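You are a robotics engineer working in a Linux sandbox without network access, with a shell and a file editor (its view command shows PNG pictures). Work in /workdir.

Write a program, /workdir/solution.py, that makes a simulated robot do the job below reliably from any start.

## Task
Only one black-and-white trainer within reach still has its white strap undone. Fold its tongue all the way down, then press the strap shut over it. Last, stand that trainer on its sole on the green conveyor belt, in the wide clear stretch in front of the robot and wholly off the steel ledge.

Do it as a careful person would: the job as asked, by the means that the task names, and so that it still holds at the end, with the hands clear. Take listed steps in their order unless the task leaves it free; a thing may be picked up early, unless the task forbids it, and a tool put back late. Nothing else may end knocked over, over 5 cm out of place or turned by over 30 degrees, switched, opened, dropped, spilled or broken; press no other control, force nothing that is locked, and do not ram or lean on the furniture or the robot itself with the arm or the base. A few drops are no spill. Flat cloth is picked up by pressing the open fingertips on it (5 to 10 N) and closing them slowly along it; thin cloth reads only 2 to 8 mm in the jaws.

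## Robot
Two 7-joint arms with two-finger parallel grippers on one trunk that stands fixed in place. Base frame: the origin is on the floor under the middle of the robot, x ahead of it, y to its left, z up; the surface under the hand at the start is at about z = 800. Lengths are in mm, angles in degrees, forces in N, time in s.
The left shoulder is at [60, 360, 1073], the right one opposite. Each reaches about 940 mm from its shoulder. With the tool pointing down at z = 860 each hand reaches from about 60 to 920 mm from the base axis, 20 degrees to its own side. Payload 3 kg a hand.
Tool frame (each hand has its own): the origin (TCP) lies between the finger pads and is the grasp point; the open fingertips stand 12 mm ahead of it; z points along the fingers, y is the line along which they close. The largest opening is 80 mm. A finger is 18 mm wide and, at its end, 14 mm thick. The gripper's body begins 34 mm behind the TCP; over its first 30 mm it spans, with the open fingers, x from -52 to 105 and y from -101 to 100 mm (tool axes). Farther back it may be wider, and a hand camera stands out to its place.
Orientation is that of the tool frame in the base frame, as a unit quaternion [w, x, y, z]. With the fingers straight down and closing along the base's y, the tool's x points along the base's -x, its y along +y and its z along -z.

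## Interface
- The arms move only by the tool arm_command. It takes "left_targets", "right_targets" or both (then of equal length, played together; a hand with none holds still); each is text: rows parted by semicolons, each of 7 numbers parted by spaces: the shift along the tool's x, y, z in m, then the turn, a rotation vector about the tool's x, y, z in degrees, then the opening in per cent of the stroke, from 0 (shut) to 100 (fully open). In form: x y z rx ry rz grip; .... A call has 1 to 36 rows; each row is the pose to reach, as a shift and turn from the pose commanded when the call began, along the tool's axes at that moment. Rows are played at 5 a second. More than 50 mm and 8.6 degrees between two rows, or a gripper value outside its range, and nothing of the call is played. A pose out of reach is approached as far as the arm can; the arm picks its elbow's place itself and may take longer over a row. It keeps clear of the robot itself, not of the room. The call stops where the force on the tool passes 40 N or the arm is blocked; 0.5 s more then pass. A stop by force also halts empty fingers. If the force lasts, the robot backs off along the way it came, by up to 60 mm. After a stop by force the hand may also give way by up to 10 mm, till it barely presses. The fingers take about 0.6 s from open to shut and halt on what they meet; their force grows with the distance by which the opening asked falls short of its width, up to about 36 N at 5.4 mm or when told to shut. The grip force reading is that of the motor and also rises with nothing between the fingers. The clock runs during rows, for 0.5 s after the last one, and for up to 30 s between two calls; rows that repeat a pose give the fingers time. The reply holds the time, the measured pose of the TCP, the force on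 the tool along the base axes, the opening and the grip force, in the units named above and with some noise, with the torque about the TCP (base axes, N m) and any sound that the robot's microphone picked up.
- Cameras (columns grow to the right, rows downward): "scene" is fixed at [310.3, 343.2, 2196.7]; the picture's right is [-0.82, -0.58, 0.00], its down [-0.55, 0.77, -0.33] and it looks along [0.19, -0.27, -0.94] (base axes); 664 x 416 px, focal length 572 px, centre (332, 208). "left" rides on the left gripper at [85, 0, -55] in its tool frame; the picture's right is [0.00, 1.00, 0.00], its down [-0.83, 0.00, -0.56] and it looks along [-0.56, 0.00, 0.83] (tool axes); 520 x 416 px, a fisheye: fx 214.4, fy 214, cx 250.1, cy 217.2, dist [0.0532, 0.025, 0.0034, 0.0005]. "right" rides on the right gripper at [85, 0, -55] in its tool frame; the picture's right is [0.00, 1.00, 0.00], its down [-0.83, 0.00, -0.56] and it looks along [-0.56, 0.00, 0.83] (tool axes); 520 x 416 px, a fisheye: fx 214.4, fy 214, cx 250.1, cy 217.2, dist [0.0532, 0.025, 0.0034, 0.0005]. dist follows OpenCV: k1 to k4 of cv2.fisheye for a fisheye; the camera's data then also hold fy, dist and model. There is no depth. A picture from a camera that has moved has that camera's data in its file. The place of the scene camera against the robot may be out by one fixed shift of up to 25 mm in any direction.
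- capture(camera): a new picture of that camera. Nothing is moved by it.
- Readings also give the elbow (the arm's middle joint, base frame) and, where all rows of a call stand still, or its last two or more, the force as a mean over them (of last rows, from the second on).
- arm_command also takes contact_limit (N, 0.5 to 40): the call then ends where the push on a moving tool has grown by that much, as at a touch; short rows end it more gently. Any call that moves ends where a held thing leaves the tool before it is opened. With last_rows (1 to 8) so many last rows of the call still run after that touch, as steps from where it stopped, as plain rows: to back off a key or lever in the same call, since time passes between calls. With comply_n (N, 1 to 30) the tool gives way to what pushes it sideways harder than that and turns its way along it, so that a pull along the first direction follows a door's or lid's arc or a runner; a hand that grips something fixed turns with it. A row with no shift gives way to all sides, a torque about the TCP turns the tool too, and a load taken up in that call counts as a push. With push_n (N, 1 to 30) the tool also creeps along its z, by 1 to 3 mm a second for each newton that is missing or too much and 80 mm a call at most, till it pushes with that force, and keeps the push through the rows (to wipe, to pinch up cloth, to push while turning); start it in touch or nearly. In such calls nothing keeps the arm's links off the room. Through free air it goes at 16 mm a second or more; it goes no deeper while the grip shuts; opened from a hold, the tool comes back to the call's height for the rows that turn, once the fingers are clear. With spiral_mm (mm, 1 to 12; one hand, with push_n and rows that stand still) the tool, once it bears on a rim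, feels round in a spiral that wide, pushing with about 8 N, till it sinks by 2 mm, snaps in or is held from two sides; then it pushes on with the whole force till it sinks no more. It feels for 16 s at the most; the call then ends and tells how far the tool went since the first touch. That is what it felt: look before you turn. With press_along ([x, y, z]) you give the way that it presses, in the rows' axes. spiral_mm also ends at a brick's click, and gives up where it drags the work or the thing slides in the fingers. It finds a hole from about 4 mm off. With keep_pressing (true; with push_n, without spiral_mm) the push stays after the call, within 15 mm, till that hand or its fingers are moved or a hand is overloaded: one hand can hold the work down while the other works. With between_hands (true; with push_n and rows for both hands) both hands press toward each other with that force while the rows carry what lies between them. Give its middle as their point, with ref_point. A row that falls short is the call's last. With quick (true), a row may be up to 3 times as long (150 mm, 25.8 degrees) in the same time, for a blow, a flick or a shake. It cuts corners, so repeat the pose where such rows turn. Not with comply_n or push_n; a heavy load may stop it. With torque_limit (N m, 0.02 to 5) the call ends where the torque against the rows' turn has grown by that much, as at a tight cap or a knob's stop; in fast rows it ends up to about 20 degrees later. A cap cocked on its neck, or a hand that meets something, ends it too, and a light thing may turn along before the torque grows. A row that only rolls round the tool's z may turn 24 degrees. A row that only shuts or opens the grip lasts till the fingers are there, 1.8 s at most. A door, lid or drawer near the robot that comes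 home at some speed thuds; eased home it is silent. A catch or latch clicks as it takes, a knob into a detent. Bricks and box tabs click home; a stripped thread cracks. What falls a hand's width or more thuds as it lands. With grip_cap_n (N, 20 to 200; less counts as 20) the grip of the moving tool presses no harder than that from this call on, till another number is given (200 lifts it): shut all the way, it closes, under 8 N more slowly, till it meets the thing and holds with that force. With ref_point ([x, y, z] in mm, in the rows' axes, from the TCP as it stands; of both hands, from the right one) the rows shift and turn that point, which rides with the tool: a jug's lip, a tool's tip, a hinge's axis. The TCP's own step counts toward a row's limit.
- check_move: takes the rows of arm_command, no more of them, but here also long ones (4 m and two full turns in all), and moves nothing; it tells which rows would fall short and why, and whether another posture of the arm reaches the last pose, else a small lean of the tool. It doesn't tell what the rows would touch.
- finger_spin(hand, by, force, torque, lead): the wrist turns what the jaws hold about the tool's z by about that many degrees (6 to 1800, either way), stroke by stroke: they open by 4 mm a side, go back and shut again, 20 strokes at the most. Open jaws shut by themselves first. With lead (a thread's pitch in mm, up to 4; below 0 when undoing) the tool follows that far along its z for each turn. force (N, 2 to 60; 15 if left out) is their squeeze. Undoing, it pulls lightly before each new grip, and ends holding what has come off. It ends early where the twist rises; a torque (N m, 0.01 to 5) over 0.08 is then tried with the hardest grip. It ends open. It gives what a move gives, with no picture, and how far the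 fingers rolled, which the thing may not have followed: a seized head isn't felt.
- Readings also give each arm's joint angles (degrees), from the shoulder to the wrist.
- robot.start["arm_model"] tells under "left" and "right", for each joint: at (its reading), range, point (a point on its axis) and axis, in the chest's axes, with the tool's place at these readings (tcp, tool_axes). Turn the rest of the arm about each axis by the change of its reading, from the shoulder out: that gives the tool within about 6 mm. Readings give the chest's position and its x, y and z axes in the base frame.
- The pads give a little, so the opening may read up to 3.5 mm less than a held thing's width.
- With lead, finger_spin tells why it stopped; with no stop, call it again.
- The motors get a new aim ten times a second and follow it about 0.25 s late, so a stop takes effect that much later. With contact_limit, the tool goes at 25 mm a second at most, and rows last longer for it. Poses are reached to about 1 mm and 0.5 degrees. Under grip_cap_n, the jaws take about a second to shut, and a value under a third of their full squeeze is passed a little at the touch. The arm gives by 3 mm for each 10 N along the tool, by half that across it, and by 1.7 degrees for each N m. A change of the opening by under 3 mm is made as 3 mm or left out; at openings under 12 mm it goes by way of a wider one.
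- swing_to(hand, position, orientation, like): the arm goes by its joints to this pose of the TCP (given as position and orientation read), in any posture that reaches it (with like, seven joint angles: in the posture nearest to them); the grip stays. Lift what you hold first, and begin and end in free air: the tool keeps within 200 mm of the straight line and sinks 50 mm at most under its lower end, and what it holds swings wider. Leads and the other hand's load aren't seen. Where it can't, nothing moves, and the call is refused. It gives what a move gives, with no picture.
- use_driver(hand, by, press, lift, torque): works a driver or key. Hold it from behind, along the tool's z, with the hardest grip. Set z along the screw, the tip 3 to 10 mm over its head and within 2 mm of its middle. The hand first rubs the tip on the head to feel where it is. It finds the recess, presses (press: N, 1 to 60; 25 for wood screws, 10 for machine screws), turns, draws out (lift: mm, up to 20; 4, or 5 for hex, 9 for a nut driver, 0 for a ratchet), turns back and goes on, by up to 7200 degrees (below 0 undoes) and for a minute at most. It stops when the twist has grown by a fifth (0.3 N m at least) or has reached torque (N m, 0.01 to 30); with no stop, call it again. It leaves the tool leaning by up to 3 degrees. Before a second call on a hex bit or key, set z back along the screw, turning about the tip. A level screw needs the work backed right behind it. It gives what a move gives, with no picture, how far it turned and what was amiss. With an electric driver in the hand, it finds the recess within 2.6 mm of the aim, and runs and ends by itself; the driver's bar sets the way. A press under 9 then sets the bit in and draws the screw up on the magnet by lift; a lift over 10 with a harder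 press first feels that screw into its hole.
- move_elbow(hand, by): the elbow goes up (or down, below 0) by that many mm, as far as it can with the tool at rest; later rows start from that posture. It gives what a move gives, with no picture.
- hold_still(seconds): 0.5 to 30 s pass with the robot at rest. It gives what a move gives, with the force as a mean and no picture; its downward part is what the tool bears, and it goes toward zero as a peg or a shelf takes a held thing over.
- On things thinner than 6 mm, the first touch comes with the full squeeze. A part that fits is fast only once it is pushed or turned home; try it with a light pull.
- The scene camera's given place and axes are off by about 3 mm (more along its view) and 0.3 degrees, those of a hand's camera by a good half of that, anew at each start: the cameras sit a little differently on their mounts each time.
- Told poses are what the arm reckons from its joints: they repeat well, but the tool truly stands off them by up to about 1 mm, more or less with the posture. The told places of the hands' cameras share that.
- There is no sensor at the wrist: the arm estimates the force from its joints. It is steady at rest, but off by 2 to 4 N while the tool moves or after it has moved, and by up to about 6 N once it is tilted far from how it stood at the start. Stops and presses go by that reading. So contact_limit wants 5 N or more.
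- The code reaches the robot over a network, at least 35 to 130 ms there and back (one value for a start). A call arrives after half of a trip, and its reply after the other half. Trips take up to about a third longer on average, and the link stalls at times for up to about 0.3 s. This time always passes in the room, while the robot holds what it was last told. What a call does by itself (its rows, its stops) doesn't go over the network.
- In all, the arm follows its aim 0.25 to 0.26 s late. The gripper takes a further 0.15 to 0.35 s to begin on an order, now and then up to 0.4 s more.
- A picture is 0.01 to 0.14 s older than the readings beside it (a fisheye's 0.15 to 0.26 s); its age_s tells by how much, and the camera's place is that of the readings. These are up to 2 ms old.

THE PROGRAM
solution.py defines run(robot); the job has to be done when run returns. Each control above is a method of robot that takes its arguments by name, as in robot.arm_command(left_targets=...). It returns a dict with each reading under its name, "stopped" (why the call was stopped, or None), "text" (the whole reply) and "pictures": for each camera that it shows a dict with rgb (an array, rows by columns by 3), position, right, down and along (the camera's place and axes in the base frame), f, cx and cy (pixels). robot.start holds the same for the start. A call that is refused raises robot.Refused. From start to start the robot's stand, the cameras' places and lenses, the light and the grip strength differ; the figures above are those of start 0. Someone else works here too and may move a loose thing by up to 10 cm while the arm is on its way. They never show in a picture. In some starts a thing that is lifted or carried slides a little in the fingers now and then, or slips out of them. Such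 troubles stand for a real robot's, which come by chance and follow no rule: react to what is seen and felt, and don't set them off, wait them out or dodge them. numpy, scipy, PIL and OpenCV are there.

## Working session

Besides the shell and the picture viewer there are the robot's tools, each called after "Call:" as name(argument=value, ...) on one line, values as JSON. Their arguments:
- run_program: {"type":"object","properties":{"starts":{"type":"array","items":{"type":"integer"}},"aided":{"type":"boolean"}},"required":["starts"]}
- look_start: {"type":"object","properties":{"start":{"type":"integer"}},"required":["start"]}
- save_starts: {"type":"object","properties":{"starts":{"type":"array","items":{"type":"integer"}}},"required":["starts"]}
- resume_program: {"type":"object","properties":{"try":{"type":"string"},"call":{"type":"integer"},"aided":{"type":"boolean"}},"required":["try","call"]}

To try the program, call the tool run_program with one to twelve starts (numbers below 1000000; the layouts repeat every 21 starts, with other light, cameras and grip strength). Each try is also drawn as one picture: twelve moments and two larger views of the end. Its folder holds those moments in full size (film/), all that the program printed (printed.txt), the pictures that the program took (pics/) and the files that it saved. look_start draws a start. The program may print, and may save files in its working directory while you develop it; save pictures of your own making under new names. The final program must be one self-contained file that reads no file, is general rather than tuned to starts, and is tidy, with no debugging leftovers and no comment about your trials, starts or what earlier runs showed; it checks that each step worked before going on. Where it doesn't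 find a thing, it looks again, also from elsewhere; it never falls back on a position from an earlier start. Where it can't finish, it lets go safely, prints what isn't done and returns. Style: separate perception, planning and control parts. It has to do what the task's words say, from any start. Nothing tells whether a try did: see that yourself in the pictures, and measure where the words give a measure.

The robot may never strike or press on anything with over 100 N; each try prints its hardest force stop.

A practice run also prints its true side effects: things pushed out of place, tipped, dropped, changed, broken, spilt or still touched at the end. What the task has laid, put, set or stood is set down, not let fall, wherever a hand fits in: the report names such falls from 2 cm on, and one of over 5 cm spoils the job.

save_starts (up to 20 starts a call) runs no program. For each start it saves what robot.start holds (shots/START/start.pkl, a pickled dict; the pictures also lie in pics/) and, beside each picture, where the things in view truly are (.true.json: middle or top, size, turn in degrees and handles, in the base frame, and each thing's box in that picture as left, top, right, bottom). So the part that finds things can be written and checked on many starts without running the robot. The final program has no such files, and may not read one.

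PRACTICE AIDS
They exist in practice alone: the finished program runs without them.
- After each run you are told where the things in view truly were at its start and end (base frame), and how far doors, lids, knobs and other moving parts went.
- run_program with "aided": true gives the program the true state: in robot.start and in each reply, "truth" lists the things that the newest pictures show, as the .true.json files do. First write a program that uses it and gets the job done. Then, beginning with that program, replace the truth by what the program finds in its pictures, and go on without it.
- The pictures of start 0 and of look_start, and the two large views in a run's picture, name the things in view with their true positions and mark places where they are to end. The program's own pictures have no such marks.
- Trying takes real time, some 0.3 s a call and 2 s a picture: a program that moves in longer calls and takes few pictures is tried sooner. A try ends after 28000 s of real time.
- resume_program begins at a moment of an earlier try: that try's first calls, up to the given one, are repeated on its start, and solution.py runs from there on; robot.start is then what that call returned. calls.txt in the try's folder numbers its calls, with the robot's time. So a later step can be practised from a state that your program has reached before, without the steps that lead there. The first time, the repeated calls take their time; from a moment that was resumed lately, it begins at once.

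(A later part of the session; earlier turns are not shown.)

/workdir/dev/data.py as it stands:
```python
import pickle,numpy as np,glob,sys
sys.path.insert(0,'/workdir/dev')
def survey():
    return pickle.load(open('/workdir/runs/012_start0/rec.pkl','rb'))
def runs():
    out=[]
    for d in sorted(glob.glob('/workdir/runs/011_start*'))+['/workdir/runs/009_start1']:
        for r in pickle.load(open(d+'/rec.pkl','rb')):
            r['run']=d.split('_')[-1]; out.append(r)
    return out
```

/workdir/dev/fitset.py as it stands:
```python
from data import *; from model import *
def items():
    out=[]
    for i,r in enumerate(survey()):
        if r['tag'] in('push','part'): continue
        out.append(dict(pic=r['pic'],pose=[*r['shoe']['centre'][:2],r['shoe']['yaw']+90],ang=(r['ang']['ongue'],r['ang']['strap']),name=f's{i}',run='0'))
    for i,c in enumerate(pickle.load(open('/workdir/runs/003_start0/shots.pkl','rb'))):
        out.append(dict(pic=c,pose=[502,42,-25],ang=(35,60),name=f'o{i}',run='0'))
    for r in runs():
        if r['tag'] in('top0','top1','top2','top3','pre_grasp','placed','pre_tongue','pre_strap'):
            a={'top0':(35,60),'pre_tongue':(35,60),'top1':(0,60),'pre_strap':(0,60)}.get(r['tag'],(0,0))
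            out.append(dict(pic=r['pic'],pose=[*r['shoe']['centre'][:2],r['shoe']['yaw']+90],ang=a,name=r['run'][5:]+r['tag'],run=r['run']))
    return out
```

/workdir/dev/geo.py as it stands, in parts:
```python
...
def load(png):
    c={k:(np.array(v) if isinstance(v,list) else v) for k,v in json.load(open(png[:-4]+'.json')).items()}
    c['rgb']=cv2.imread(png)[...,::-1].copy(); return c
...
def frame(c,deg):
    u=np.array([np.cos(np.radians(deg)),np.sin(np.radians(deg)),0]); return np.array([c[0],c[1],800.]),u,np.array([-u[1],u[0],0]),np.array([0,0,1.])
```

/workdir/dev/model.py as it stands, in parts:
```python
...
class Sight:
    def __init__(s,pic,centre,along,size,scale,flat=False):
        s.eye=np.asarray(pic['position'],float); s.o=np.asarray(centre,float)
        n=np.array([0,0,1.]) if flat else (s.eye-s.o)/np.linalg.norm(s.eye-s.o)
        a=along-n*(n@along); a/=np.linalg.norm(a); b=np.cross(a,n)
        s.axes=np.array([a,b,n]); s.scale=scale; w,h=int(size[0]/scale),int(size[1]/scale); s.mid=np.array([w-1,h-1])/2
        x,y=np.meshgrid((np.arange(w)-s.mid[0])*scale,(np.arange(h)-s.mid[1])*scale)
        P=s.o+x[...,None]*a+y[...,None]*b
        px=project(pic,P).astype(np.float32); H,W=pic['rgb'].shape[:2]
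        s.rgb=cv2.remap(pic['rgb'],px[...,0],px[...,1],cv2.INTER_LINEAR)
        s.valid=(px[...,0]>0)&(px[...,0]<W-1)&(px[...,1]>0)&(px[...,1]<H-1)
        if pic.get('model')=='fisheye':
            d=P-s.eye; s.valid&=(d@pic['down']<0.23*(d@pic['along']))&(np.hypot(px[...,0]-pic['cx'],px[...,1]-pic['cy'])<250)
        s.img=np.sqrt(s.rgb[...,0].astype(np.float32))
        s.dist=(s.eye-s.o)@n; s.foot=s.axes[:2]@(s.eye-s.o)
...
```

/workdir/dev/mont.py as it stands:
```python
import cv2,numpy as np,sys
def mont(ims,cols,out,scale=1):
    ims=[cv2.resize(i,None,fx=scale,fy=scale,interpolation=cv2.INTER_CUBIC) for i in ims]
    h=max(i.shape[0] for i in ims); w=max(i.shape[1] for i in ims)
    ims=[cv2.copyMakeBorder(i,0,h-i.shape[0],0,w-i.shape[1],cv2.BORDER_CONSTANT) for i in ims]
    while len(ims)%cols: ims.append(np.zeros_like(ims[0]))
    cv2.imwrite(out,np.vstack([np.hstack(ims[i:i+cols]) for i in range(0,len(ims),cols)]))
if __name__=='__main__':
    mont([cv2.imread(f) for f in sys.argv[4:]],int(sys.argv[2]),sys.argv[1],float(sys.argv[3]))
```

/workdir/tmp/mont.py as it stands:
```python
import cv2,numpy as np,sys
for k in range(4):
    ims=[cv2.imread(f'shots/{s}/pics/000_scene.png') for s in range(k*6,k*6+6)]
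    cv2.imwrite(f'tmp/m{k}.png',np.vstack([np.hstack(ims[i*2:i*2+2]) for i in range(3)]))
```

View /workdir/tmp/a.png

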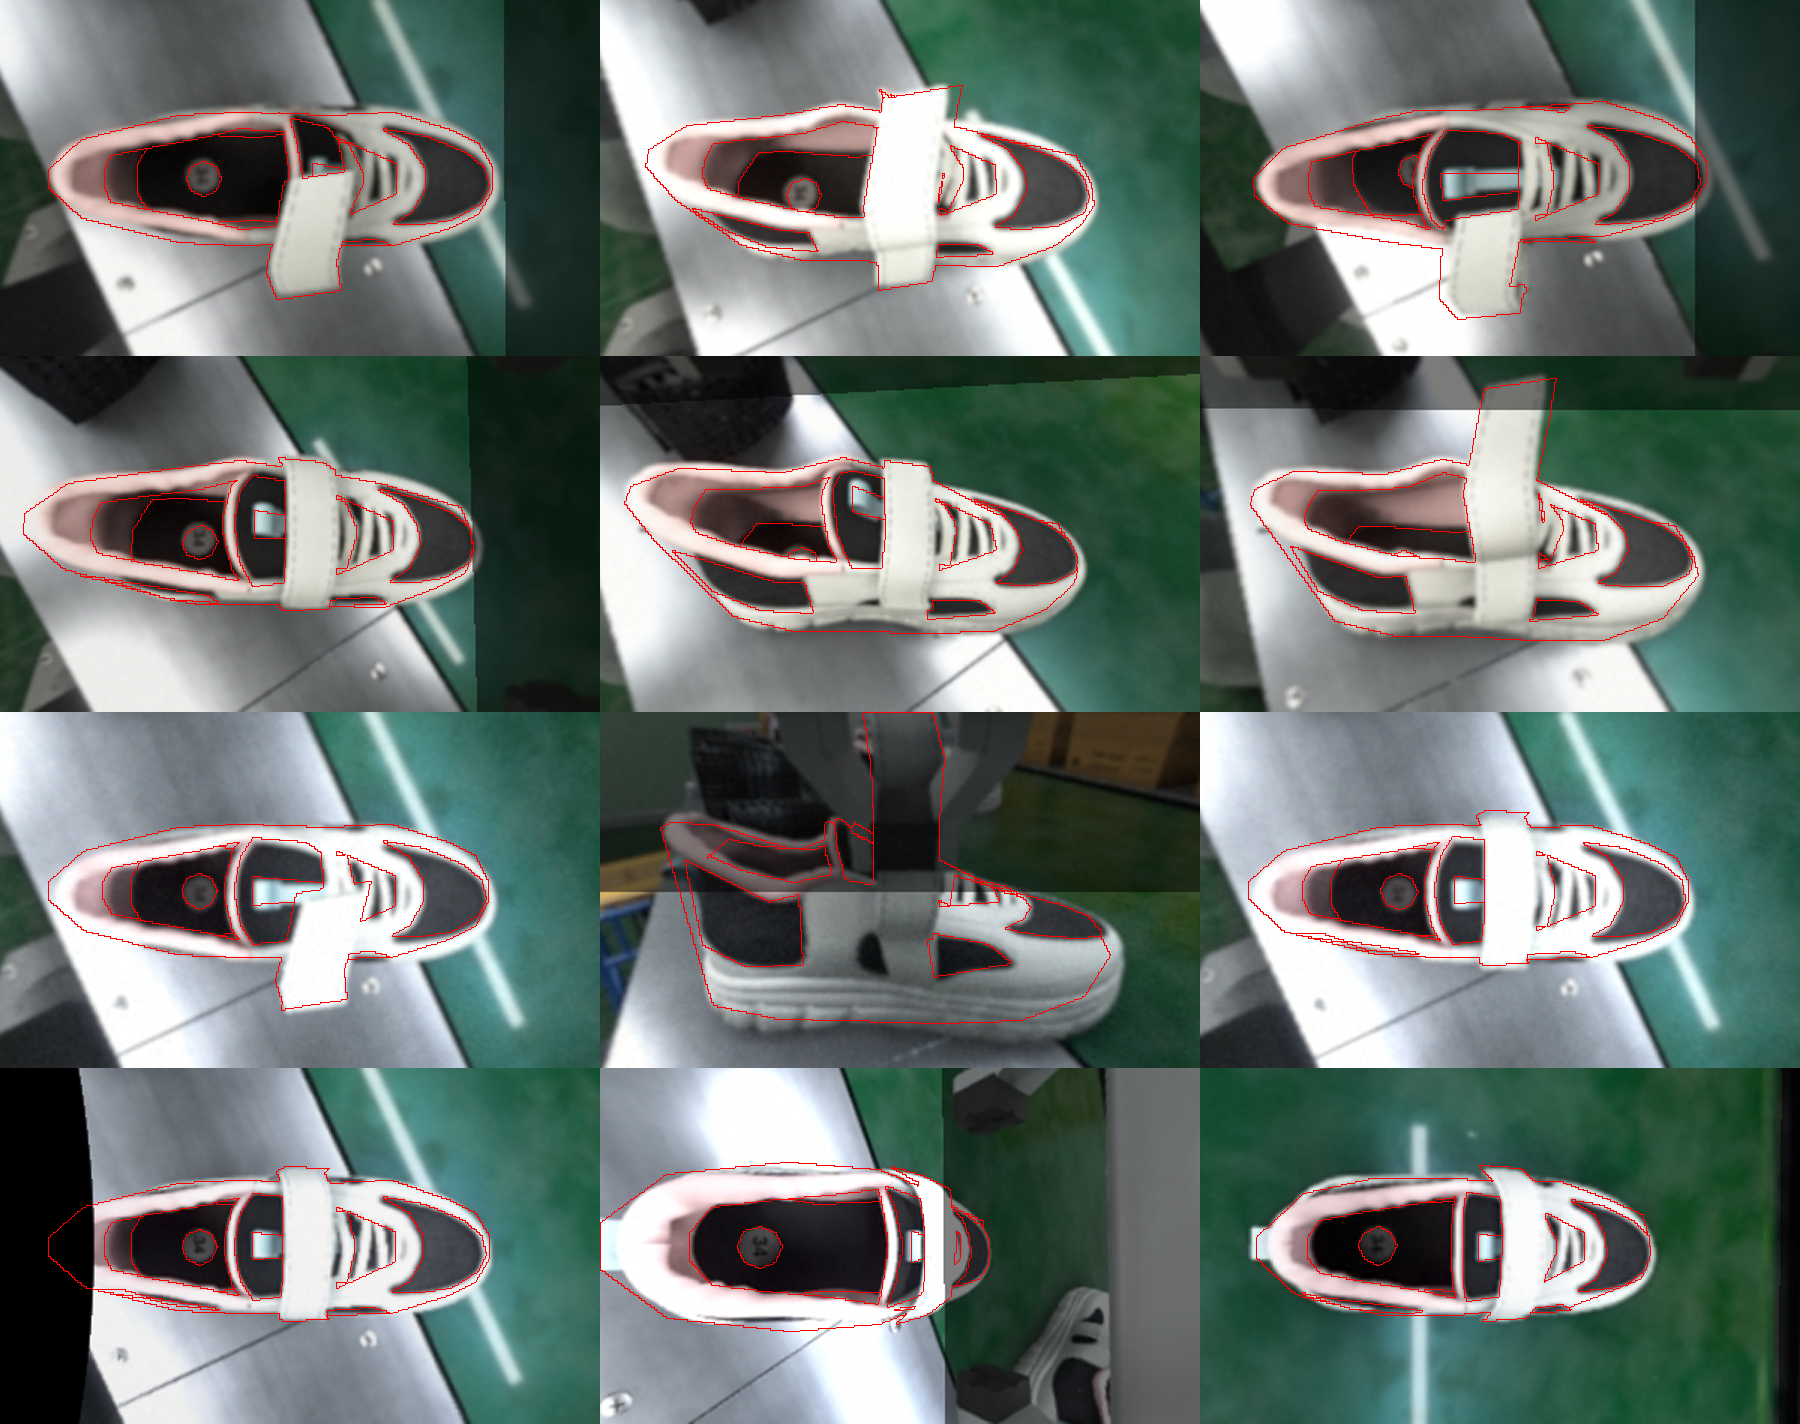

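```bash
cd /workdir/dev; cat > p_head.py <<'E'
"""Fold a trainer's tongue, press its strap shut, and stand the trainer on the conveyor belt.

Lengths are in mm, angles in degrees, forces in N.  A trainer's own frame has its origin on the surface
under its middle, u toward the toe, v from the strap's root toward its free end, and z up.
"""
from dataclasses import dataclass, replace
from functools import lru_cache

import cv2
import numpy as np
from scipy import ndimage
from scipy.spatial.transform import Rotation

X, Y, Z = np.eye(3)
SURFACE = 800.0  # height of the ledge and the belt


def turn(axis, degrees):
    """The rotation matrix of a turn about a unit axis."""
    return Rotation.from_rotvec(np.radians(degrees) * axis).as_matrix()


def wrap(degrees):
    return (degrees + 180) % 360 - 180


E
cat > p_perc.py <<'E'
# ----------------------------------------------------------------------------------------------------------
# The trainer's shape: outlines (u, v, z) of its light and dark patches, with the tongue and the strap shut
# ----------------------------------------------------------------------------------------------------------

def mirrored(*half):
    half = np.array(half, float)
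    return np.vstack([half * [1, -1, 1], half[::-1]])


STRAP_LINE = np.array([(2, -39, 61), (2, -37, 73), (2, -25, 90), (3, -13, 91), (3, 6, 92),
                       (3, 29, 88), (2, 39, 71), (4, 44, 52), (7, 45, 36)], float)
STRAP_HALF_WIDTH = np.array([12.0, 0, -2])
STRAP_ROOT, STRAP_KNEE = np.array([2.0, -38.5, 62]), np.array([2.0, 8, 91])
STRAP_KNEE_SHARE = 0.8  # the strap's end unbends by this share of the strap's own angle
TONGUE_ROOT = np.array([30.0, 0, 68])
TONGUE_UP, STRAP_UP = 35.0, 60.0  # angles of an undone trainer

OUTLINES = {
    "sole": mirrored((-112, 12, 12), (-100, 29, 12), (-62, 39, 12), (-28, 39, 12),
                     (20, 41, 12), (60, 42, 15), (95, 30, 20), (117, 7, 28)),
    "upper": mirrored((-115, 4, 101), (-102, 18, 96), (-63, 32, 75), (-30, 32, 88),
                      (19, 30, 72), (60, 19, 54), (104, 20, 41), (112, 5, 37)),
    "inner heel": [(-97, -21, 91), (-99, -24, 47), (-75, -33, 41), (-46, -36, 45), (-45, -31, 79), (-59, -29, 74)],
    "outer heel": [(-101, 21, 89), (-60, 29, 69), (-31, 34, 83), (-33, 32, 59), (-74, 30, 61), (-102, 21, 55)],
    "inner panel": [(12, -35, 62), (16, -39, 40), (51, -38, 47), (41, -34, 55)],
    "outer panel": [(11, 38, 57), (34, 36, 51), (37, 38, 42), (13, 39, 36)],
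    "toe panel": [(46, 27, 58), (60, 19, 58), (69, 6, 57), (69, -6, 58), (61, -19, 59), (51, -25, 58),
                  (67, -25, 54), (86, -23, 51), (104, -14, 46), (109, -5, 43), (106, 6, 45), (95, 15, 47),
                  (71, 24, 50)],
    "laces": mirrored((19, 21, 68), (51, 8, 63)),
    "mouth": mirrored((-96, 4, 86), (-91, 11, 90), (-75, 15, 84), (-49, 20, 80), (-29, 24, 87),
                      (-3, 23, 77), (24, 15, 66)),
    "insole": mirrored((-100, 8, 27), (-89, 26, 29), (-73, 28, 25), (-28, 25, 22), (22, 30, 28), (90, 9, 23)),
    "size label": mirrored((-70, 4, 25), (-64, 10, 25), (-56, 10, 25), (-50, 4, 25)),
    "tongue": mirrored((-36, 3, 102), (-33, 19, 94), (-27, 29, 81), (-2, 19, 80), (24, 18, 67), (27, 3, 75)),
    "tongue face": mirrored((-31, 2, 104), (-29, 16, 97), (-24, 26, 85), (2, 24, 78), (10, 19, 75), (10, 4, 80)),
    "tongue tab": mirrored((-23, 6, 100), (10, 4, 80)),
    "strap rear": STRAP_LINE - STRAP_HALF_WIDTH,
    "strap front": STRAP_LINE + STRAP_HALF_WIDTH,
}
PARTS = {name: slice(end - len(OUTLINES[name]), end)
         for name, end in zip(OUTLINES, np.cumsum([len(outline) for outline in OUTLINES.values()]))}
WHITE, PALE, LINING, GREY, BLACK, SHADE = 255, 205, 146, 96, 88, 15


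@lru_cache(maxsize=None)
def shape(tongue, strap):
    """All outline points with the tongue and the strap raised by these angles."""
    def swing(part, pivot, axis, degrees):
        part[:] = (part - pivot) @ turn(axis, degrees).T + pivot

    points = np.vstack(list(OUTLINES.values())).astype(float)
    for name in ("tongue", "tongue face", "tongue tab"):
        swing(points[PARTS[name]], TONGUE_ROOT, Y, tongue)
    for name in ("strap rear", "strap front"):
        swing(points[PARTS[name]][5:], STRAP_KNEE, X, STRAP_KNEE_SHARE * strap)
        swing(points[PARTS[name]], STRAP_ROOT, X, strap)
    return points


@dataclass(frozen=True)
class Trainer:
    """A trainer standing on its sole, and how well it matched the picture that it was found in."""
    x: float = 0.0
    y: float = 0.0
    heading: float = 0.0
    foot: int = 1  # 1 for a left trainer, -1 for a right one
    tongue: float = 0.0
    strap: float = 0.0
    match: float = 0.0

    @property
    def axes(self):
        """Rows: u, v and z in the base frame."""
        c, s = np.cos(np.radians(self.heading)), np.sin(np.radians(self.heading))
        return np.array([[c, s, 0], [-s * self.foot, c * self.foot, 0], [0, 0, 1]])

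    def at(self, points):
        return np.asarray(points, float) @ self.axes + (self.x, self.y, SURFACE)

    def moved(self, u=0.0, v=0.0, heading=0.0, tongue=0.0, strap=0.0):
        x, y, _ = self.at((u, v, 0))
        return replace(self, x=x, y=y, heading=wrap(self.heading + heading),
                       tongue=min(max(self.tongue + tongue, 0), 50), strap=min(max(self.strap + strap, 0), 80))

    def offset_from(self, other):
        """How far the heel or the toe, whichever is more, lies from the other one's."""
        ends = [(-100, 0, 0), (100, 0, 0)]
        return np.linalg.norm(self.at(ends) - other.at(ends), axis=1).max()


# ----------------------------------------------------------------------------------------------------------
# Perception
# ----------------------------------------------------------------------------------------------------------

MIN_CONTRAST = 0.6  # keeps plain surfaces from correlating with the drawing
FINGER_SLOPE = 0.23  # a hand camera sees its own fingers below this slope
LENS_RADIUS = 250  # px, of a fisheye's image circle


def project(picture, points):
    """The pixels of points in the base frame, and whether the camera has the room in view there."""
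    rays = points - np.asarray(picture["position"])
    x, y, z = (rays @ np.asarray(picture[axis]) for axis in ("right", "down", "along"))
    if picture.get("model") == "fisheye":
        radius = np.hypot(x, y) + 1e-9
        angle = np.arctan2(radius, z)
        gain = angle * np.polyval([*picture["dist"][::-1], 1], angle ** 2) / radius
        seen = (y < FINGER_SLOPE * z) & (picture["f"] * gain * radius < LENS_RADIUS)
    else:
        gain, seen = 1 / np.maximum(z, 1), z > 1
    column = picture["cx"] + picture["f"] * gain * x
    row = picture["cy"] + picture.get("fy", picture["f"]) * gain * y
    height, width = picture["rgb"].shape[:2]
    seen &= (column > 0) & (column < width - 1) & (row > 0) & (row < height - 1)
    return column.astype(np.float32), row.astype(np.float32), seen


class Sight:
    """A picture resampled on a plane in the room, so that straight edges are straight."""

    def __init__(self, picture, centre, along, normal, span, cell):
        self.eye = np.asarray(picture["position"], float)
        along = along - normal * (normal @ along)
        along = along / np.linalg.norm(along)
        self.axes = np.array([along, np.cross(along, normal), normal])
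        self.cell = cell
        self.middle = np.array(span) // (2 * cell)
        columns, rows = np.meshgrid(*(np.arange(-half, half + 1) * cell for half in self.middle))
        self.points = centre + columns[..., None] * self.axes[0] + rows[..., None] * self.axes[1]
        self.eye_offset = self.axes @ (self.eye - centre)
        column, row, self.seen = project(picture, self.points)
        self.rgb = cv2.remap(np.ascontiguousarray(picture["rgb"]), column, row, cv2.INTER_LINEAR)
        self.tone = np.sqrt(self.rgb[..., 0].astype(np.float32))  # in red, pink is light and the belt dark

    @classmethod
    def level(cls, picture, centre, height, span, cell):
        return cls(picture, np.array([*centre, SURFACE + height]), X, Z, span, cell)

    @classmethod
    def facing(cls, picture, trainer):
        centre = trainer.at((0, 0, 65))
        ray = np.asarray(picture["position"]) - centre
        distance = np.linalg.norm(ray)
        cell = max(0.8, 0.5 * distance / picture["f"])
        return cls(picture, centre, trainer.axes[0], ray / distance, (340, 220), cell)

    def cells(self, points):
        rays = (points - self.eye) @ self.axes.T
        flat = self.eye_offset[:2] + rays[:, :2] * self.eye_offset[2] / np.maximum(-rays[:, 2:], 10)
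        return flat / self.cell + self.middle


def draw(sight, trainer):
    """The tones that the trainer would show in this sight, and 0 around it."""
    points = shape(trainer.tongue, trainer.strap)
    corners = np.round(sight.cells(trainer.at(points)) * 16).astype(np.int32)
    part = {name: corners[rows] for name, rows in PARTS.items()}
    drawing = np.zeros(sight.tone.shape, np.uint8)

    def fill(outline, tone, canvas=drawing):
        return cv2.fillPoly(canvas, [outline], tone, shift=4)

    def faces_camera(outline):
        return cv2.contourArea(outline, True) * trainer.foot < 0

    for i in range(len(part["sole"]) // 2 - 1):
        section = [i, i + 1, -2 - i, -1 - i]
        fill(cv2.convexHull(np.vstack([part["sole"][section], part["upper"][section]])), WHITE)
    for name in ("inner heel", "outer heel", "inner panel", "outer panel", "toe panel", "laces"):
        if faces_camera(part[name]):
            fill(part[name], PALE if name == "laces" else BLACK)
    inside = fill(part["size label"], GREY, fill(part["insole"], SHADE, np.full_like(drawing, LINING)))
    cv2.copyTo(inside, fill(part["mouth"], 1, np.zeros_like(drawing)), drawing)
    if faces_camera(part["tongue face"]):
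        for name, tone in (("tongue", WHITE), ("tongue face", BLACK), ("tongue tab", PALE)):
            fill(part[name], tone)
    else:
        fill(part["tongue"], PALE)
    rear, front, heights = part["strap rear"], part["strap front"], points[PARTS["strap rear"], 2]
    for i in range(len(rear) - 1):
        piece = np.array([rear[i], front[i], front[i + 1], rear[i + 1]])
        if faces_camera(piece) or heights[i:i + 2].min() > 80:
            fill(piece, WHITE)
    return drawing


def compare(sight, trainer):
    """The trainer with its match set: the correlation of its drawing with the picture."""
    drawing = draw(sight, trainer)
    mask = ((drawing > 0) & sight.seen).view(np.uint8)
    if cv2.countNonZero(mask) < 0.4 * cv2.countNonZero(drawing) + 1:
        return replace(trainer, match=0.0)
    drawn_mean, drawn_spread = (value.item() for value in cv2.meanStdDev(drawing, mask=mask))
    seen_mean, seen_spread = (value.item() for value in cv2.meanStdDev(sight.tone, mask=mask))
    covariance = cv2.mean(drawing * sight.tone, mask)[0] - drawn_mean * seen_mean
    return replace(trainer, match=covariance / ((drawn_spread + 1e-6) * np.hypot(seen_spread, MIN_CONTRAST)))


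def best_of(trainers):
    return max(trainers, key=lambda trainer: trainer.match)


def climb(sight, trainer, steps):
    """Improve the match by ever smaller changes of the pose and of the tongue's and the strap's angles."""
    changes = (("u", 1), ("v", 1), ("heading", 0.7), ("tongue", 2), ("strap", 2))
    trainer = compare(sight, trainer)
    for step in steps:
        for _ in range(8):
            before = trainer
            for name, size in changes:
                trainer = best_of([trainer] + [compare(sight, trainer.moved(**{name: sign * size * step}))
                                               for sign in (1, -1)])
            if trainer is before:
                break
    return trainer


def refine(picture, guess):
    """The trainer that fits the picture best near a guess, whatever its tongue and strap are doing."""
    trainer = climb(Sight.facing(picture, guess), guess, (8, 4, 2))
    sight = Sight.facing(picture, trainer)
    trainer = best_of(compare(sight, replace(trainer, tongue=tongue, strap=strap))
                      for tongue in np.linspace(0, TONGUE_UP, 4) for strap in np.linspace(0, STRAP_UP, 5))
    return climb(sight, trainer, (2, 1, 0.5, 0.25))


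def search(picture, centre, span, kinds, count):
    """Rough poses of the likeliest trainers of these kinds in an area, at any heading."""
    sight = Sight.level(picture, centre, 60, span, 3.5)
    tone = np.where(sight.seen, sight.tone - sight.tone.mean(), 0).astype(np.float32)
    poses = [replace(kind, x=centre[0], y=centre[1], heading=heading)
             for kind in kinds for heading in range(-180, 180, 10)]
    scores = []
    for pose in poses:
        drawing = draw(sight, pose)
        left, top, width, height = cv2.boundingRect(drawing)
        column, row = sight.middle.astype(int)
        reach = max(column - left, left + width - column, row - top, top + height - row)
        drawing = cv2.getRectSubPix(drawing, (2 * reach + 1,) * 2, (float(column), float(row)))
        mask = (drawing > 0).astype(np.float32) / cv2.countNonZero(drawing)
        pattern = (drawing - drawing[drawing > 0].mean()) * mask / drawing[drawing > 0].std()
        mean, square, product = (cv2.filter2D(image, -1, kernel, borderType=cv2.BORDER_CONSTANT)
                                 for image, kernel in ((tone, mask), (tone ** 2, mask), (tone, pattern)))
        scores.append(product / np.sqrt(square - mean ** 2 + MIN_CONTRAST ** 2))
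    score, which = np.max(scores, axis=0), np.argmax(scores, axis=0)
    peaks = np.argwhere(score == ndimage.maximum_filter(score, 17))
    peaks = sorted(map(tuple, peaks), key=lambda peak: -score[peak])[:count]
    return [replace(poses[which[peak]], x=sight.points[peak][0], y=sight.points[peak][1], match=score[peak])
            for peak in peaks]


E
cat p_head.py p_perc.py > perc.py
cat > t_refine.py <<'E'
from fitset import items; import perc as P, numpy as np, time, collections
rng=np.random.default_rng(0); G=collections.defaultdict(list); t=time.time()
for it in items():
    T=P.Trainer(*it['pose'],1,*it['ang'])
    g=T.moved(*rng.uniform(-1,1,3)*[15,15,8]); g=P.replace(g,tongue=35.,strap=60.)
    r=P.refine(it['pic'],g)
    d=T.axes@(r.at((-22,0,0))-T.at((-22,0,0)))
    e=[d[0],d[1],r.heading-T.heading,r.tongue-T.tongue,r.strap-T.strap,r.match]
    tag=it['name'][0] if it['name'][0] in 'so' else it['name'].lstrip('0123456789')
    G[tag].append(e)
    if abs(d[0])>3 or abs(d[1])>3 or abs(e[3])>6 or abs(e[4])>6: print(it['name'],np.round(e,2))
print(time.time()-t)
np.set_printoptions(precision=2,suppress=True,linewidth=150)
for k,v in G.items(): v=np.array(v); print(f'{k:11}',len(v),'mean',v.mean(0),'sd',v.std(0),'minmatch',v[:,5].min().round(2))
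E
python t_refine.py
```

```text
s3 [  0.32   0.67   0.44  -0.5  -20.     0.9 ]
s8 [ -1.34   1.16  -0.44  -7.5  -15.5    0.82]
s22 [  0.36   1.09   0.64   0.   -10.6    0.75]
s43 [-4.97  2.7  -0.3   5.17  2.5   0.87]
s44 [1.18 3.57 1.56 0.   2.5  0.82]
s47 [-24.78  -2.69  26.54   0.    63.     0.34]
s49 [ 10.81  21.28 -15.29  20.83   0.     0.21]
s54 [ 0.04 -0.88 -0.63 27.5   0.5   0.83]
o3 [  8.65   2.46   1.57 -21.33   4.5    0.69]
o6 [  0.19   1.89  -0.03  -3.   -14.     0.7 ]
o9 [ -3.53   2.31   0.38  -0.5  -28.5    0.84]
o10 [-1.57  3.78  0.26  0.5  20.    0.79]
o12 [ 0.22  4.87  0.06  0.   20.    0.78]
19pre_strap [ 2.43e+00  2.43e+00 -4.00e-02  0.00e+00 -6.00e+01  7.40e-01]
19pre_grasp [ 1.06  2.39  0.65  2.   50.5   0.93]
2pre_strap [ -0.72   3.28   0.89   0.   -60.     0.73]
2top2 [-0.27 -1.1  -0.19  0.    8.5   0.92]
2top3 [ 3.41 -0.53 -0.44  0.    8.    0.92]
2pre_grasp [ 2.41 -1.9  -1.9  35.    0.5   0.85]
3pre_strap [  2.68  -0.21  -0.22   0.5  -45.     0.66]
3pre_grasp [-0.24 -3.9  -3.46  0.    0.    0.9 ]
4top0 [ 0.26 -3.02 -0.09  0.   -0.5   0.94]
4pre_strap [  2.28  -1.28  -0.44   0.   -14.     0.73]
5pre_strap [  0.85   0.34  -0.74   0.   -56.     0.76]
5pre_grasp [-1.09  4.    2.28  0.   49.5   0.91]
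6pre_strap [  1.84   2.69   0.19   1.   -60.     0.74]
6pre_grasp [-1.47 -0.39  0.98  2.   52.5   0.93]
7top1 [1.85 3.38 0.02 0.   0.   0.92]
7pre_strap [ 2.65e+00  4.52e+00  1.00e-02  0.00e+00 -1.40e+01  7.30e-01]
7top2 [ 2.08  3.6  -0.19  0.5   0.    0.91]
8pre_strap [  3.2    2.75  -0.77   0.   -56.     0.75]
8top3 [ 0.51 -3.46 -0.49  0.5   0.    0.9 ]
1pre_strap [  0.39   0.06   0.15   0.   -58.5    0.73]
1top3 [-0.61 -3.25 -0.09  2.    0.    0.9 ]
1pre_grasp [-3.82 -2.66 -1.34  0.    0.    0.9 ]
12.64495038986206
s           40 mean [-0.52  1.4   0.15  1.48  0.48  0.84] sd [ 4.43  3.36  4.86  5.5  10.88  0.14] minmatch 0.21
o           13 mean [ 0.27  2.08  0.04 -1.76  0.42  0.82] sd [ 2.67  1.09  0.54  5.85 11.94  0.1 ] minmatch 0.61
top0        9 mean [ 0.61 -0.9  -0.24 -0.06 -0.22  0.94] sd [0.95 1.44 0.19 0.16 0.25 0.  ] minmatch 0.93
pre_tongue  9 mean [-0.28  0.16 -0.35 -1.63  2.17  0.83] sd [1.02 1.57 0.52 1.96 1.37 0.03] minmatch 0.77
top1        9 mean [ 0.8  -0.23 -0.19  0.28  0.06  0.92] sd [1.15 1.63 0.15 0.42 0.44 0.01] minmatch 0.91
pre_strap   9 mean [  1.73   1.62  -0.11   0.17 -47.06   0.73] sd [ 1.21  1.83  0.48  0.33 18.21  0.03] minmatch 0.66
top2        9 mean [ 1.1  -0.66 -0.23  0.28  1.    0.92] sd [1.03 1.67 0.19 0.34 2.66 0.  ] minmatch 0.91
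top3        9 mean [-0.03 -0.71 -0.43  1.44  1.5   0.91] sd [1.51 1.86 0.23 1.23 2.6  0.01] minmatch 0.89
pre_grasp   9 mean [-0.6  -0.23 -0.21  4.33 17.    0.91] sd [ 1.84  2.39  1.89 10.87 23.94  0.02] minmatch 0.85
placed      9 mean [-0.06 -0.35 -0.55  0.    0.    0.92] sd [1.5  1.69 0.28 0.   0.   0.01] minmatch 0.9
```

```bash
cd /workdir/dev; cat > t_cal.py <<'E'
from fitset import items; import perc as P, numpy as np, cv2
from mont import mont
def finger_shift(pic):
    g=pic['rgb'].astype(np.float32).mean(2); g=np.sqrt(g)
    best=[]
    S=np.arange(-14,14.01,0.25)
    for s in S:
        w=cv2.getRectSubPix(g,(61,30),(pic['cx']+s,pic['cy']+92))
        w=np.diff(w,axis=1); best.append(-(w*w[:,::-1]).sum()/(w*w).sum())
    k=np.argmax(best); return S[k],best[k]
ims=[]
for it in items():
    if it['name'].endswith(('top0','top1','top2')):
        T=P.Trainer(*it['pose'],1,*it['ang']); r=P.climb(P.Sight.facing(it['pic'],T),T,(2,1,.5,.25))
        e=(r.at((0,0,0))-T.at((0,0,0)))@it['pic']['right']; s,q=finger_shift(it['pic'])
        print(it['name'],round(e,2),round(s*95/it['pic']['f'],2),round(q,2),round(it['pic']['cx'],1),round(it['pic']['cy'],1),round(it['pic']['f']))
        if it['name'].endswith('top0'):
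            c=it['pic']; im=cv2.getRectSubPix(c['rgb'][...,::-1].copy(),(121,100),(c['cx'],c['cy']+92)); im=cv2.resize(im,None,fx=3,fy=3); cv2.rectangle(im,(90,105),(273,195),(0,0,255)); ims.append(im)
mont(ims,5,'../tmp/a.png')
E
python t_cal.py
```

```text
19top0 -1.0 -1.11 0.91 250.1 217.2 214
19top1 -1.0 -1.11 0.91 250.1 217.2 214
19top2 -1.75 -1.11 0.9 250.1 217.2 214
2top0 1.0 0.55 0.88 250.1 217.2 214
2top1 0.75 0.55 0.88 250.1 217.2 214
2top2 0.23 0.55 0.88 250.1 217.2 214
3top0 -1.01 -1.55 0.82 250.1 217.2 214
3top1 -2.25 -1.55 0.8 250.1 217.2 214
3top2 -2.75 -1.55 0.8 250.1 217.2 214
4top0 -0.51 -0.22 0.94 250.1 217.2 214
4top1 -1.0 -0.22 0.91 250.1 217.2 214
4top2 0.0 -0.33 0.91 250.1 217.2 214
5top0 0.5 0.89 0.82 250.1 217.2 214
5top1 -0.25 0.89 0.8 250.1 217.2 214
5top2 0.0 0.89 0.79 250.1 217.2 214
6top0 -1.75 -0.44 0.91 250.1 217.2 214
6top1 -1.5 -0.44 0.9 250.1 217.2 214
6top2 -2.01 -0.44 0.91 250.1 217.2 214
7top0 -1.75 -0.33 0.9 250.1 217.2 214
7top1 -2.03 -0.33 0.89 250.1 217.2 214
7top2 -2.01 -0.33 0.88 250.1 217.2 214
8top0 -1.75 -1.88 0.91 250.1 217.2 214
8top1 -1.75 -1.88 0.91 250.1 217.2 214
8top2 -2.0 -1.88 0.91 250.1 217.2 214
1top0 1.0 0.66 0.88 250.1 217.2 214
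1top1 1.0 0.66 0.88 250.1 217.2 214
1top2 0.5 0.66 0.82 250.1 217.2 214
```

View /workdir/tmp/a.png

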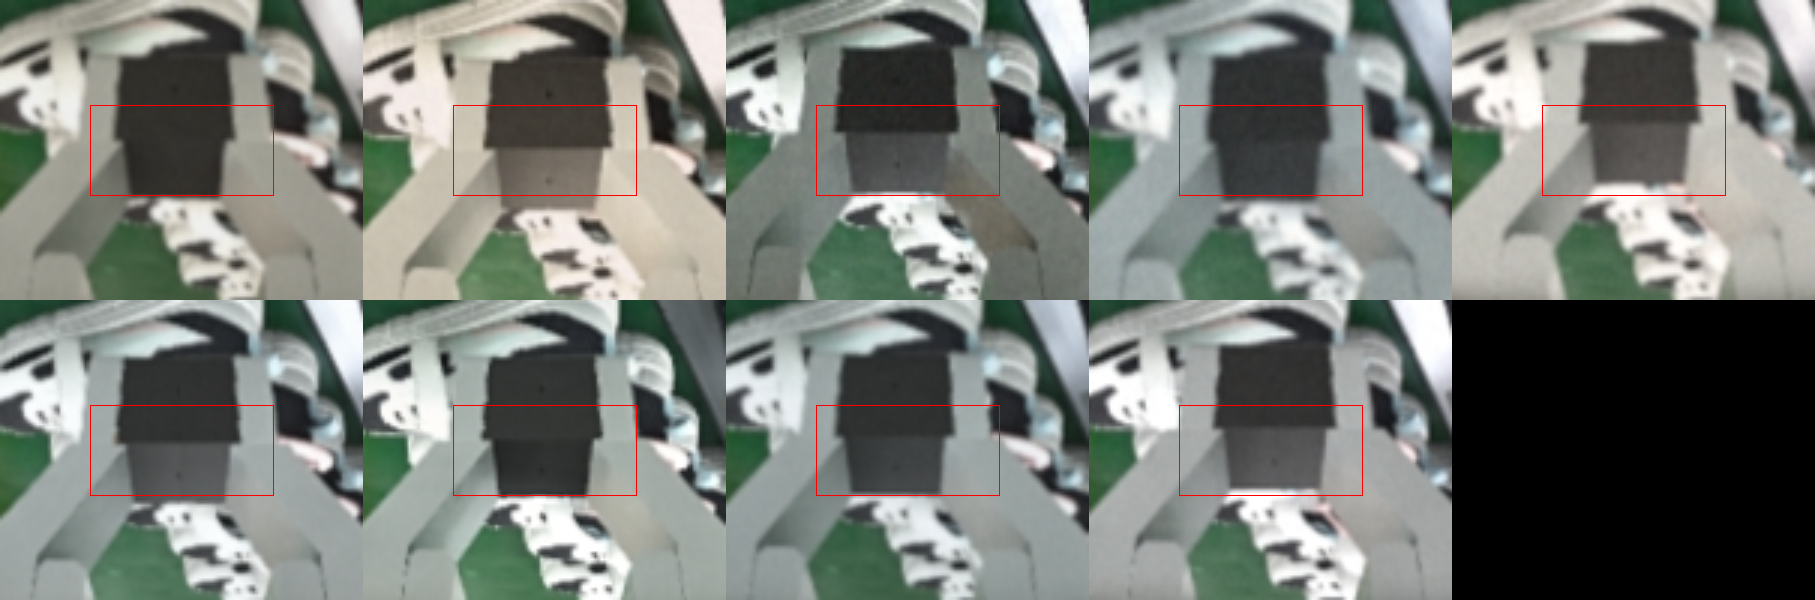

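```bash
cd /workdir/dev; cat > t_scene.py <<'E'
import perc as P, numpy as np, pickle, json, time, cv2
from data import runs
from mont import mont
from perc import *
pics=[]
for n in range(40):
    s=pickle.load(open(f'../shots/{n}/start.pkl','rb')); T=json.load(open(f'../shots/{n}/pics/000_scene.true.json'))
    T=T if isinstance(T,list) else T.get('things',T)
    t=[t for t in T if 'trainer' in t['name'] and 'centre' in t and t['centre'][0]<560 and 'now' not in t]
    pics.append((n,s['pictures']['scene'],t[0]['centre'] if t else None))
for r in runs():
    if r['tag']=='scene': pics.append((r['run'],r['pic'],r['shoe']['centre']))
kinds=[Trainer(foot=f,tongue=TONGUE_UP,strap=STRAP_UP) for f in(1,-1)]
for n,pic,c in pics:
    t=time.time(); C=search(pic,(600,0),(900,1500),kinds,10); t1=time.time()-t
    out=[]
    for g in C:
        sg=Sight.facing(pic,g)
        o=climb(sg,g,(8,4,2)); 
        sh=best_of(climb(sg,replace(o,foot=f,tongue=0,strap=0),(4,2)) for f in (1,-1))
        b=best_of([o,sh])
        out.append((b,g.match,o.match,sh.match,c is not None and np.hypot(b.x-c[0],b.y-c[1])<50))
    tg=[o for o in out if o[4]]; ot=[o for o in out if not o[4]]
    f=lambda o:f"[{o[0].x:.0f},{o[0].y:.0f} h{o[0].heading:.0f} f{o[0].foot} t{o[0].tongue:.0f} s{o[0].strap:.0f} c{o[1]:.2f} m{o[0].match:.2f}]"
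    op=[o for o in ot if o[0].strap>25]
    print(n,f(tg[0]) if tg else 'MISS',c and c[1],'| open others',f(max(op,key=lambda o:o[0].match)) if op else '-','| coarse',round(max(o[1] for o in ot),2),f'{t1:.1f} {time.time()-t:.1f}')
E
python t_scene.py
```

```text
0 [514,40 h-24 f1 t32 s60 c0.68 m0.84] 42.0 | open others [602,-627 h-83 f1 t39 s76 c0.53 m0.60] | coarse 0.58 1.1 1.8
1 [498,96 h-26 f1 t35 s60 c0.53 m0.84] 92.0 | open others [306,-210 h-140 f-1 t24 s52 c0.50 m0.51] | coarse 0.56 1.1 1.6
2 [502,-8 h-26 f1 t36 s60 c0.65 m0.86] -8.0 | open others [261,-644 h36 f1 t34 s80 c0.54 m0.55] | coarse 0.55 1.0 1.7
3 [493,45 h-26 f1 t36 s60 c0.52 m0.84] 42.0 | open others [427,309 h174 f-1 t50 s48 c0.56 m0.50] | coarse 0.56 1.0 1.5
4 [504,95 h-26 f1 t35 s60 c0.54 m0.84] 92.0 | open others [440,-168 h-171 f-1 t48 s56 c0.56 m0.67] | coarse 0.57 1.1 1.7
5 [505,-4 h-26 f1 t35 s60 c0.64 m0.88] -8.0 | open others [334,93 h-100 f1 t46 s80 c0.56 m0.54] | coarse 0.58 1.0 1.6
6 [495,90 h-26 f1 t35 s60 c0.52 m0.84] 92.0 | open others [422,-182 h-151 f1 t28 s32 c0.59 m0.62] | coarse 0.59 1.0 1.5
7 [504,-7 h-24 f1 t36 s60 c0.69 m0.84] -8.0 | open others [316,671 h87 f-1 t50 s68 c0.47 m0.69] | coarse 0.56 1.0 1.5
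8 [502,-8 h-26 f1 t35 s60 c0.56 m0.84] -8.0 | open others [243,318 h142 f-1 t46 s56 c0.57 m0.62] | coarse 0.6 0.9 1.3
9 [496,-11 h-26 f1 t35 s60 c0.59 m0.88] -8.0 | open others [647,224 h106 f-1 t35 s60 c0.47 m0.50] | coarse 0.5 0.9 1.5
10 [496,-10 h-26 f1 t35 s60 c0.55 m0.83] -8.0 | open others [423,-268 h-164 f-1 t36 s60 c0.51 m0.54] | coarse 0.53 0.9 1.5
11 [493,-1 h-26 f1 t35 s60 c0.54 m0.83] -8.0 | open others [232,270 h145 f1 t46 s56 c0.52 m0.61] | coarse 0.52 0.9 1.4
12 [506,-12 h-26 f1 t35 s60 c0.54 m0.64] -8.0 | open others [571,-362 h-79 f-1 t48 s40 c0.45 m0.49] | coarse 0.56 1.0 1.9
13 [496,-8 h-26 f1 t35 s60 c0.55 m0.83] -8.0 | open others [203,342 h144 f-1 t50 s56 c0.55 m0.58] | coarse 0.55 1.0 1.5
14 [499,-10 h-26 f1 t35 s60 c0.58 m0.84] -8.0 | open others [438,579 h154 f-1 t0 s60 c0.51 m0.47] | coarse 0.55 1.0 1.5
15 [489,-10 h-26 f1 t35 s60 c0.48 m0.76] -8.0 | open others [418,-268 h-151 f1 t32 s44 c0.54 m0.61] | coarse 0.56 1.2 1.9
16 [509,-8 h-26 f1 t35 s60 c0.65 m0.88] -8.0 | open others [502,262 h-22 f-1 t46 s44 c0.57 m0.62] | coarse 0.57 1.1 1.9
17 [506,-1 h-24 f1 t35 s60 c0.64 m0.87] -8.0 | open others [586,-665 h-84 f1 t50 s72 c0.52 m0.61] | coarse 0.55 1.1 1.8
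18 [494,-6 h-24 f1 t36 s60 c0.55 m0.83] -8.0 | open others [207,-274 h-154 f1 t40 s56 c0.50 m0.60] | coarse 0.54 1.1 1.6
19 [492,-5 h-26 f1 t35 s60 c0.55 m0.81] -8.0 | open others [314,-385 h-143 f-1 t50 s56 c0.53 m0.63] | coarse 0.56 1.1 1.6
20 [506,-10 h-26 f1 t35 s60 c0.65 m0.87] -8.0 | open others [442,12 h170 f-1 t47 s56 c0.46 m0.53] | coarse 0.54 1.1 2.0
21 [499,47 h-26 f1 t35 s60 c0.56 m0.84] 42.0 | open others [201,-249 h-156 f1 t50 s48 c0.55 m0.62] | coarse 0.55 1.1 1.6
22 [515,100 h-23 f1 t46 s48 c0.60 m0.76] 92.0 | open others [492,-152 h-11 f-1 t50 s60 c0.52 m0.54] | coarse 0.54 1.0 1.7
23 [500,-6 h-26 f1 t36 s60 c0.60 m0.84] -8.0 | open others [440,-270 h-171 f1 t50 s56 c0.62 m0.70] | coarse 0.62 0.9 1.4
24 [500,48 h-26 f1 t36 s60 c0.59 m0.85] 42.0 | open others [442,-294 h-163 f-1 t38 s60 c0.54 m0.57] | coarse 0.54 1.0 1.5
25 [498,91 h-26 f1 t35 s60 c0.53 m0.85] 92.0 | open others [266,-117 h-170 f1 t44 s32 c0.52 m0.59] | coarse 0.56 1.0 1.5
26 [496,-7 h-26 f1 t35 s60 c0.58 m0.85] -8.0 | open others [443,191 h156 f-1 t35 s56 c0.49 m0.61] | coarse 0.53 1.0 1.5
27 [498,92 h-26 f1 t36 s60 c0.52 m0.83] 92.0 | open others [440,276 h-179 f-1 t39 s40 c0.52 m0.58] | coarse 0.6 1.0 1.5
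28 [499,-5 h-26 f1 t35 s60 c0.59 m0.85] -8.0 | open others [440,263 h173 f-1 t50 s44 c0.57 m0.59] | coarse 0.57 0.9 1.4
29 [506,-6 h-26 f1 t36 s60 c0.62 m0.87] -8.0 | open others [336,570 h-96 f1 t23 s60 c0.50 m0.47] | coarse 0.54 1.0 1.6
30 [496,-10 h-26 f1 t35 s60 c0.61 m0.84] -8.0 | open others [442,-273 h-172 f-1 t50 s44 c0.57 m0.68] | coarse 0.57 1.0 1.6
31 [501,-8 h-26 f1 t35 s60 c0.66 m0.88] -8.0 | open others [438,36 h137 f1 t35 s64 c0.47 m0.60] | coarse 0.55 1.0 1.7
32 [501,-6 h-26 f1 t35 s60 c0.57 m0.81] -8.0 | open others [443,-261 h-154 f1 t50 s48 c0.57 m0.60] | coarse 0.57 1.0 1.8
33 [503,-7 h-26 f1 t35 s60 c0.56 m0.83] -8.0 | open others [444,190 h169 f1 t36 s28 c0.51 m0.52] | coarse 0.51 1.0 1.7
34 [491,-10 h-26 f1 t35 s60 c0.62 m0.85] -8.0 | open others [433,-276 h-167 f-1 t44 s44 c0.56 m0.67] | coarse 0.58 1.0 1.6
35 [501,-17 h-26 f1 t35 s60 c0.55 m0.81] -8.0 | open others [445,-271 h-161 f1 t50 s44 c0.56 m0.60] | coarse 0.56 1.1 1.8
36 [497,-11 h-26 f1 t35 s60 c0.54 m0.82] -8.0 | open others [402,359 h134 f1 t43 s72 c0.54 m0.60] | coarse 0.54 1.1 1.7
37 [497,-15 h-26 f1 t35 s60 c0.52 m0.81] -8.0 | open others [438,-280 h-164 f1 t36 s48 c0.59 m0.65] | coarse 0.59 1.1 1.7
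38 [508,-7 h-26 f1 t35 s60 c0.65 m0.90] -8.0 | open others [645,-124 h-11 f-1 t15 s64 c0.48 m0.46] | coarse 0.53 1.0 1.6
39 [507,-8 h-26 f1 t31 s36 c0.62 m0.80] -8.0 | open others [491,-219 h16 f-1 t7 s64 c0.48 m0.52] | coarse 0.53 1.0 1.6
start19 [492,-5 h-26 f1 t35 s60 c0.55 m0.81] -8.0 | open others [436,-269 h-170 f1 t50 s44 c0.61 m0.66] | coarse 0.61 1.1 1.6
start2 [503,-6 h-24 f1 t36 s60 c0.65 m0.88] -8.0 | open others [485,-249 h0 f-1 t50 s64 c0.53 m0.55] | coarse 0.56 1.0 1.6
start3 [493,45 h-26 f1 t35 s60 c0.52 m0.84] 42.0 | open others [426,-221 h-180 f1 t46 s68 c0.53 m0.60] | coarse 0.56 1.0 1.6
start4 [504,95 h-26 f1 t35 s60 c0.54 m0.85] 92.0 | open others [442,-167 h-170 f-1 t42 s60 c0.60 m0.72] | coarse 0.6 1.0 1.6
start5 [505,-4 h-26 f1 t35 s60 c0.64 m0.88] -8.0 | open others [334,506 h97 f-1 t35 s60 c0.52 m0.70] | coarse 0.59 0.9 1.5
start6 [496,91 h-26 f1 t35 s60 c0.53 m0.85] 92.0 | open others [436,-171 h-167 f1 t42 s56 c0.58 m0.65] | coarse 0.59 1.0 1.5
start7 [504,-7 h-24 f1 t36 s60 c0.70 m0.85] -8.0 | open others [481,283 h25 f-1 t40 s32 c0.60 m0.56] | coarse 0.6 1.0 1.7
start8 [502,-8 h-26 f1 t35 s60 c0.58 m0.85] -8.0 | open others [438,-273 h-170 f1 t42 s56 c0.60 m0.68] | coarse 0.6 1.0 1.5
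start1 [498,96 h-26 f1 t35 s60 c0.54 m0.85] 92.0 | open others [443,-168 h-171 f-1 t40 s44 c0.62 m0.71] | coarse 0.62 1.0 1.5
```

```bash
cd /workdir/dev; cat > t_scene2.py <<'E'
import perc as P, numpy as np, pickle, json, time, cv2
from data import runs
from perc import *
pics=[]
for n in range(0,40,2):
    s=pickle.load(open(f'../shots/{n}/start.pkl','rb')); T=json.load(open(f'../shots/{n}/pics/000_scene.true.json'))
    T=T if isinstance(T,list) else T.get('things',T)
    t=[t for t in T if 'trainer' in t['name'] and 'centre' in t and t['centre'][0]<560 and 'now' not in t]
    if n not in(12,22): pics.append((n,s['pictures']['scene'],t[0]['centre'] if t else None))
for r in runs():
    if r['tag']=='scene': pics.append((r['run'],r['pic'],r['shoe']['centre']))
def search2(picture, centre, span, kinds, count,cell,dh,blur,hp):
    sight = Sight.level(picture, centre, 60, span, cell)
    tone = np.where(sight.seen, sight.tone - sight.tone.mean(), 0).astype(np.float32)
    if blur: tone=cv2.GaussianBlur(tone,(0,0),blur/cell)
    if hp: tone=tone-cv2.GaussianBlur(tone,(0,0),hp/cell)
    poses = [replace(kind, x=centre[0], y=centre[1], heading=heading) for kind in kinds for heading in np.arange(-180, 180, dh)-25+dh/2]
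    scores = []
    for pose in poses:
        drawing = draw(sight, pose)
        left, top, width, height = cv2.boundingRect(drawing)
        column, row = sight.middle.astype(int)
        reach = max(column - left, left + width - column, row - top, top + height - row)
        drawing = cv2.getRectSubPix(drawing, (2 * reach + 1,) * 2, (float(column), float(row)))
        mask = (drawing > 0).astype(np.float32) / cv2.countNonZero(drawing)
        d=drawing.astype(np.float32)
        if hp: d=d-cv2.GaussianBlur(d*mask,(0,0),hp/cell)/(cv2.GaussianBlur(mask,(0,0),hp/cell)+1e-12)
        pattern = (d - d[drawing > 0].mean()) * mask / d[drawing > 0].std()
        mean, square, product = (cv2.filter2D(image, -1, kernel, borderType=cv2.BORDER_CONSTANT) for image, kernel in ((tone, mask), (tone ** 2, mask), (tone, pattern)))
        scores.append(product / np.sqrt(square - mean ** 2 + MIN_CONTRAST ** 2))
    score, which = np.max(scores, axis=0), np.argmax(scores, axis=0)
    peaks = np.argwhere(score == ndimage.maximum_filter(score, int(60/cell)))
    peaks = sorted(map(tuple, peaks), key=lambda peak: -score[peak])[:count]
    return [replace(poses[which[peak]], x=sight.points[peak][0], y=sight.points[peak][1], match=score[peak]) for peak in peaks]
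kinds=[Trainer(foot=f,tongue=TONGUE_UP,strap=STRAP_UP) for f in(1,)]
for cfg in [(3.5,10,0,0),(3.5,5,0,0),(2.5,5,0,0),(3.5,5,3,0),(3.5,5,0,15),(3.5,5,2,15),(3,6,2,12),(3,6,2,20)]:
    m=[];rk=[];sc=[];t=time.time()
    for n,pic,c in pics:
        C=search2(pic,(600,0),(900,1500),kinds,30,*cfg); hit=[np.hypot(b.x-c[0],b.y-c[1])<50 for b in C]
        k=hit.index(True) if any(hit) else 29; rk.append(k); sc.append(C[k].match); m.append(C[k].match-max(b.match for b,h in zip(C,hit) if not h))
    print(cfg,'score',np.mean(sc).round(2),'margin',np.mean(m).round(2),np.min(m).round(2),'rank',max(rk),round((time.time()-t)/len(pics),1),flush=True)
E
python t_scene2.py
```

```text
(3.5, 10, 0, 0) score 0.59 margin 0.04 -0.07 rank 3 0.5
(3.5, 5, 0, 0) score 0.68 margin 0.13 0.01 rank 0 1.0
(2.5, 5, 0, 0) score 0.7 margin 0.14 0.01 rank 0 1.7
(3.5, 5, 3, 0) score 0.72 margin 0.15 0.03 rank 0 1.1
(3.5, 5, 0, 15) score 0.56 margin 0.16 0.07 rank 0 1.2
(3.5, 5, 2, 15) score 0.59 margin 0.17 0.06 rank 0 1.2
(3, 6, 2, 12) score 0.54 margin 0.12 0.0 rank 0 1.2
(3, 6, 2, 20) score 0.63 margin 0.16 0.05 rank 0 1.3
```

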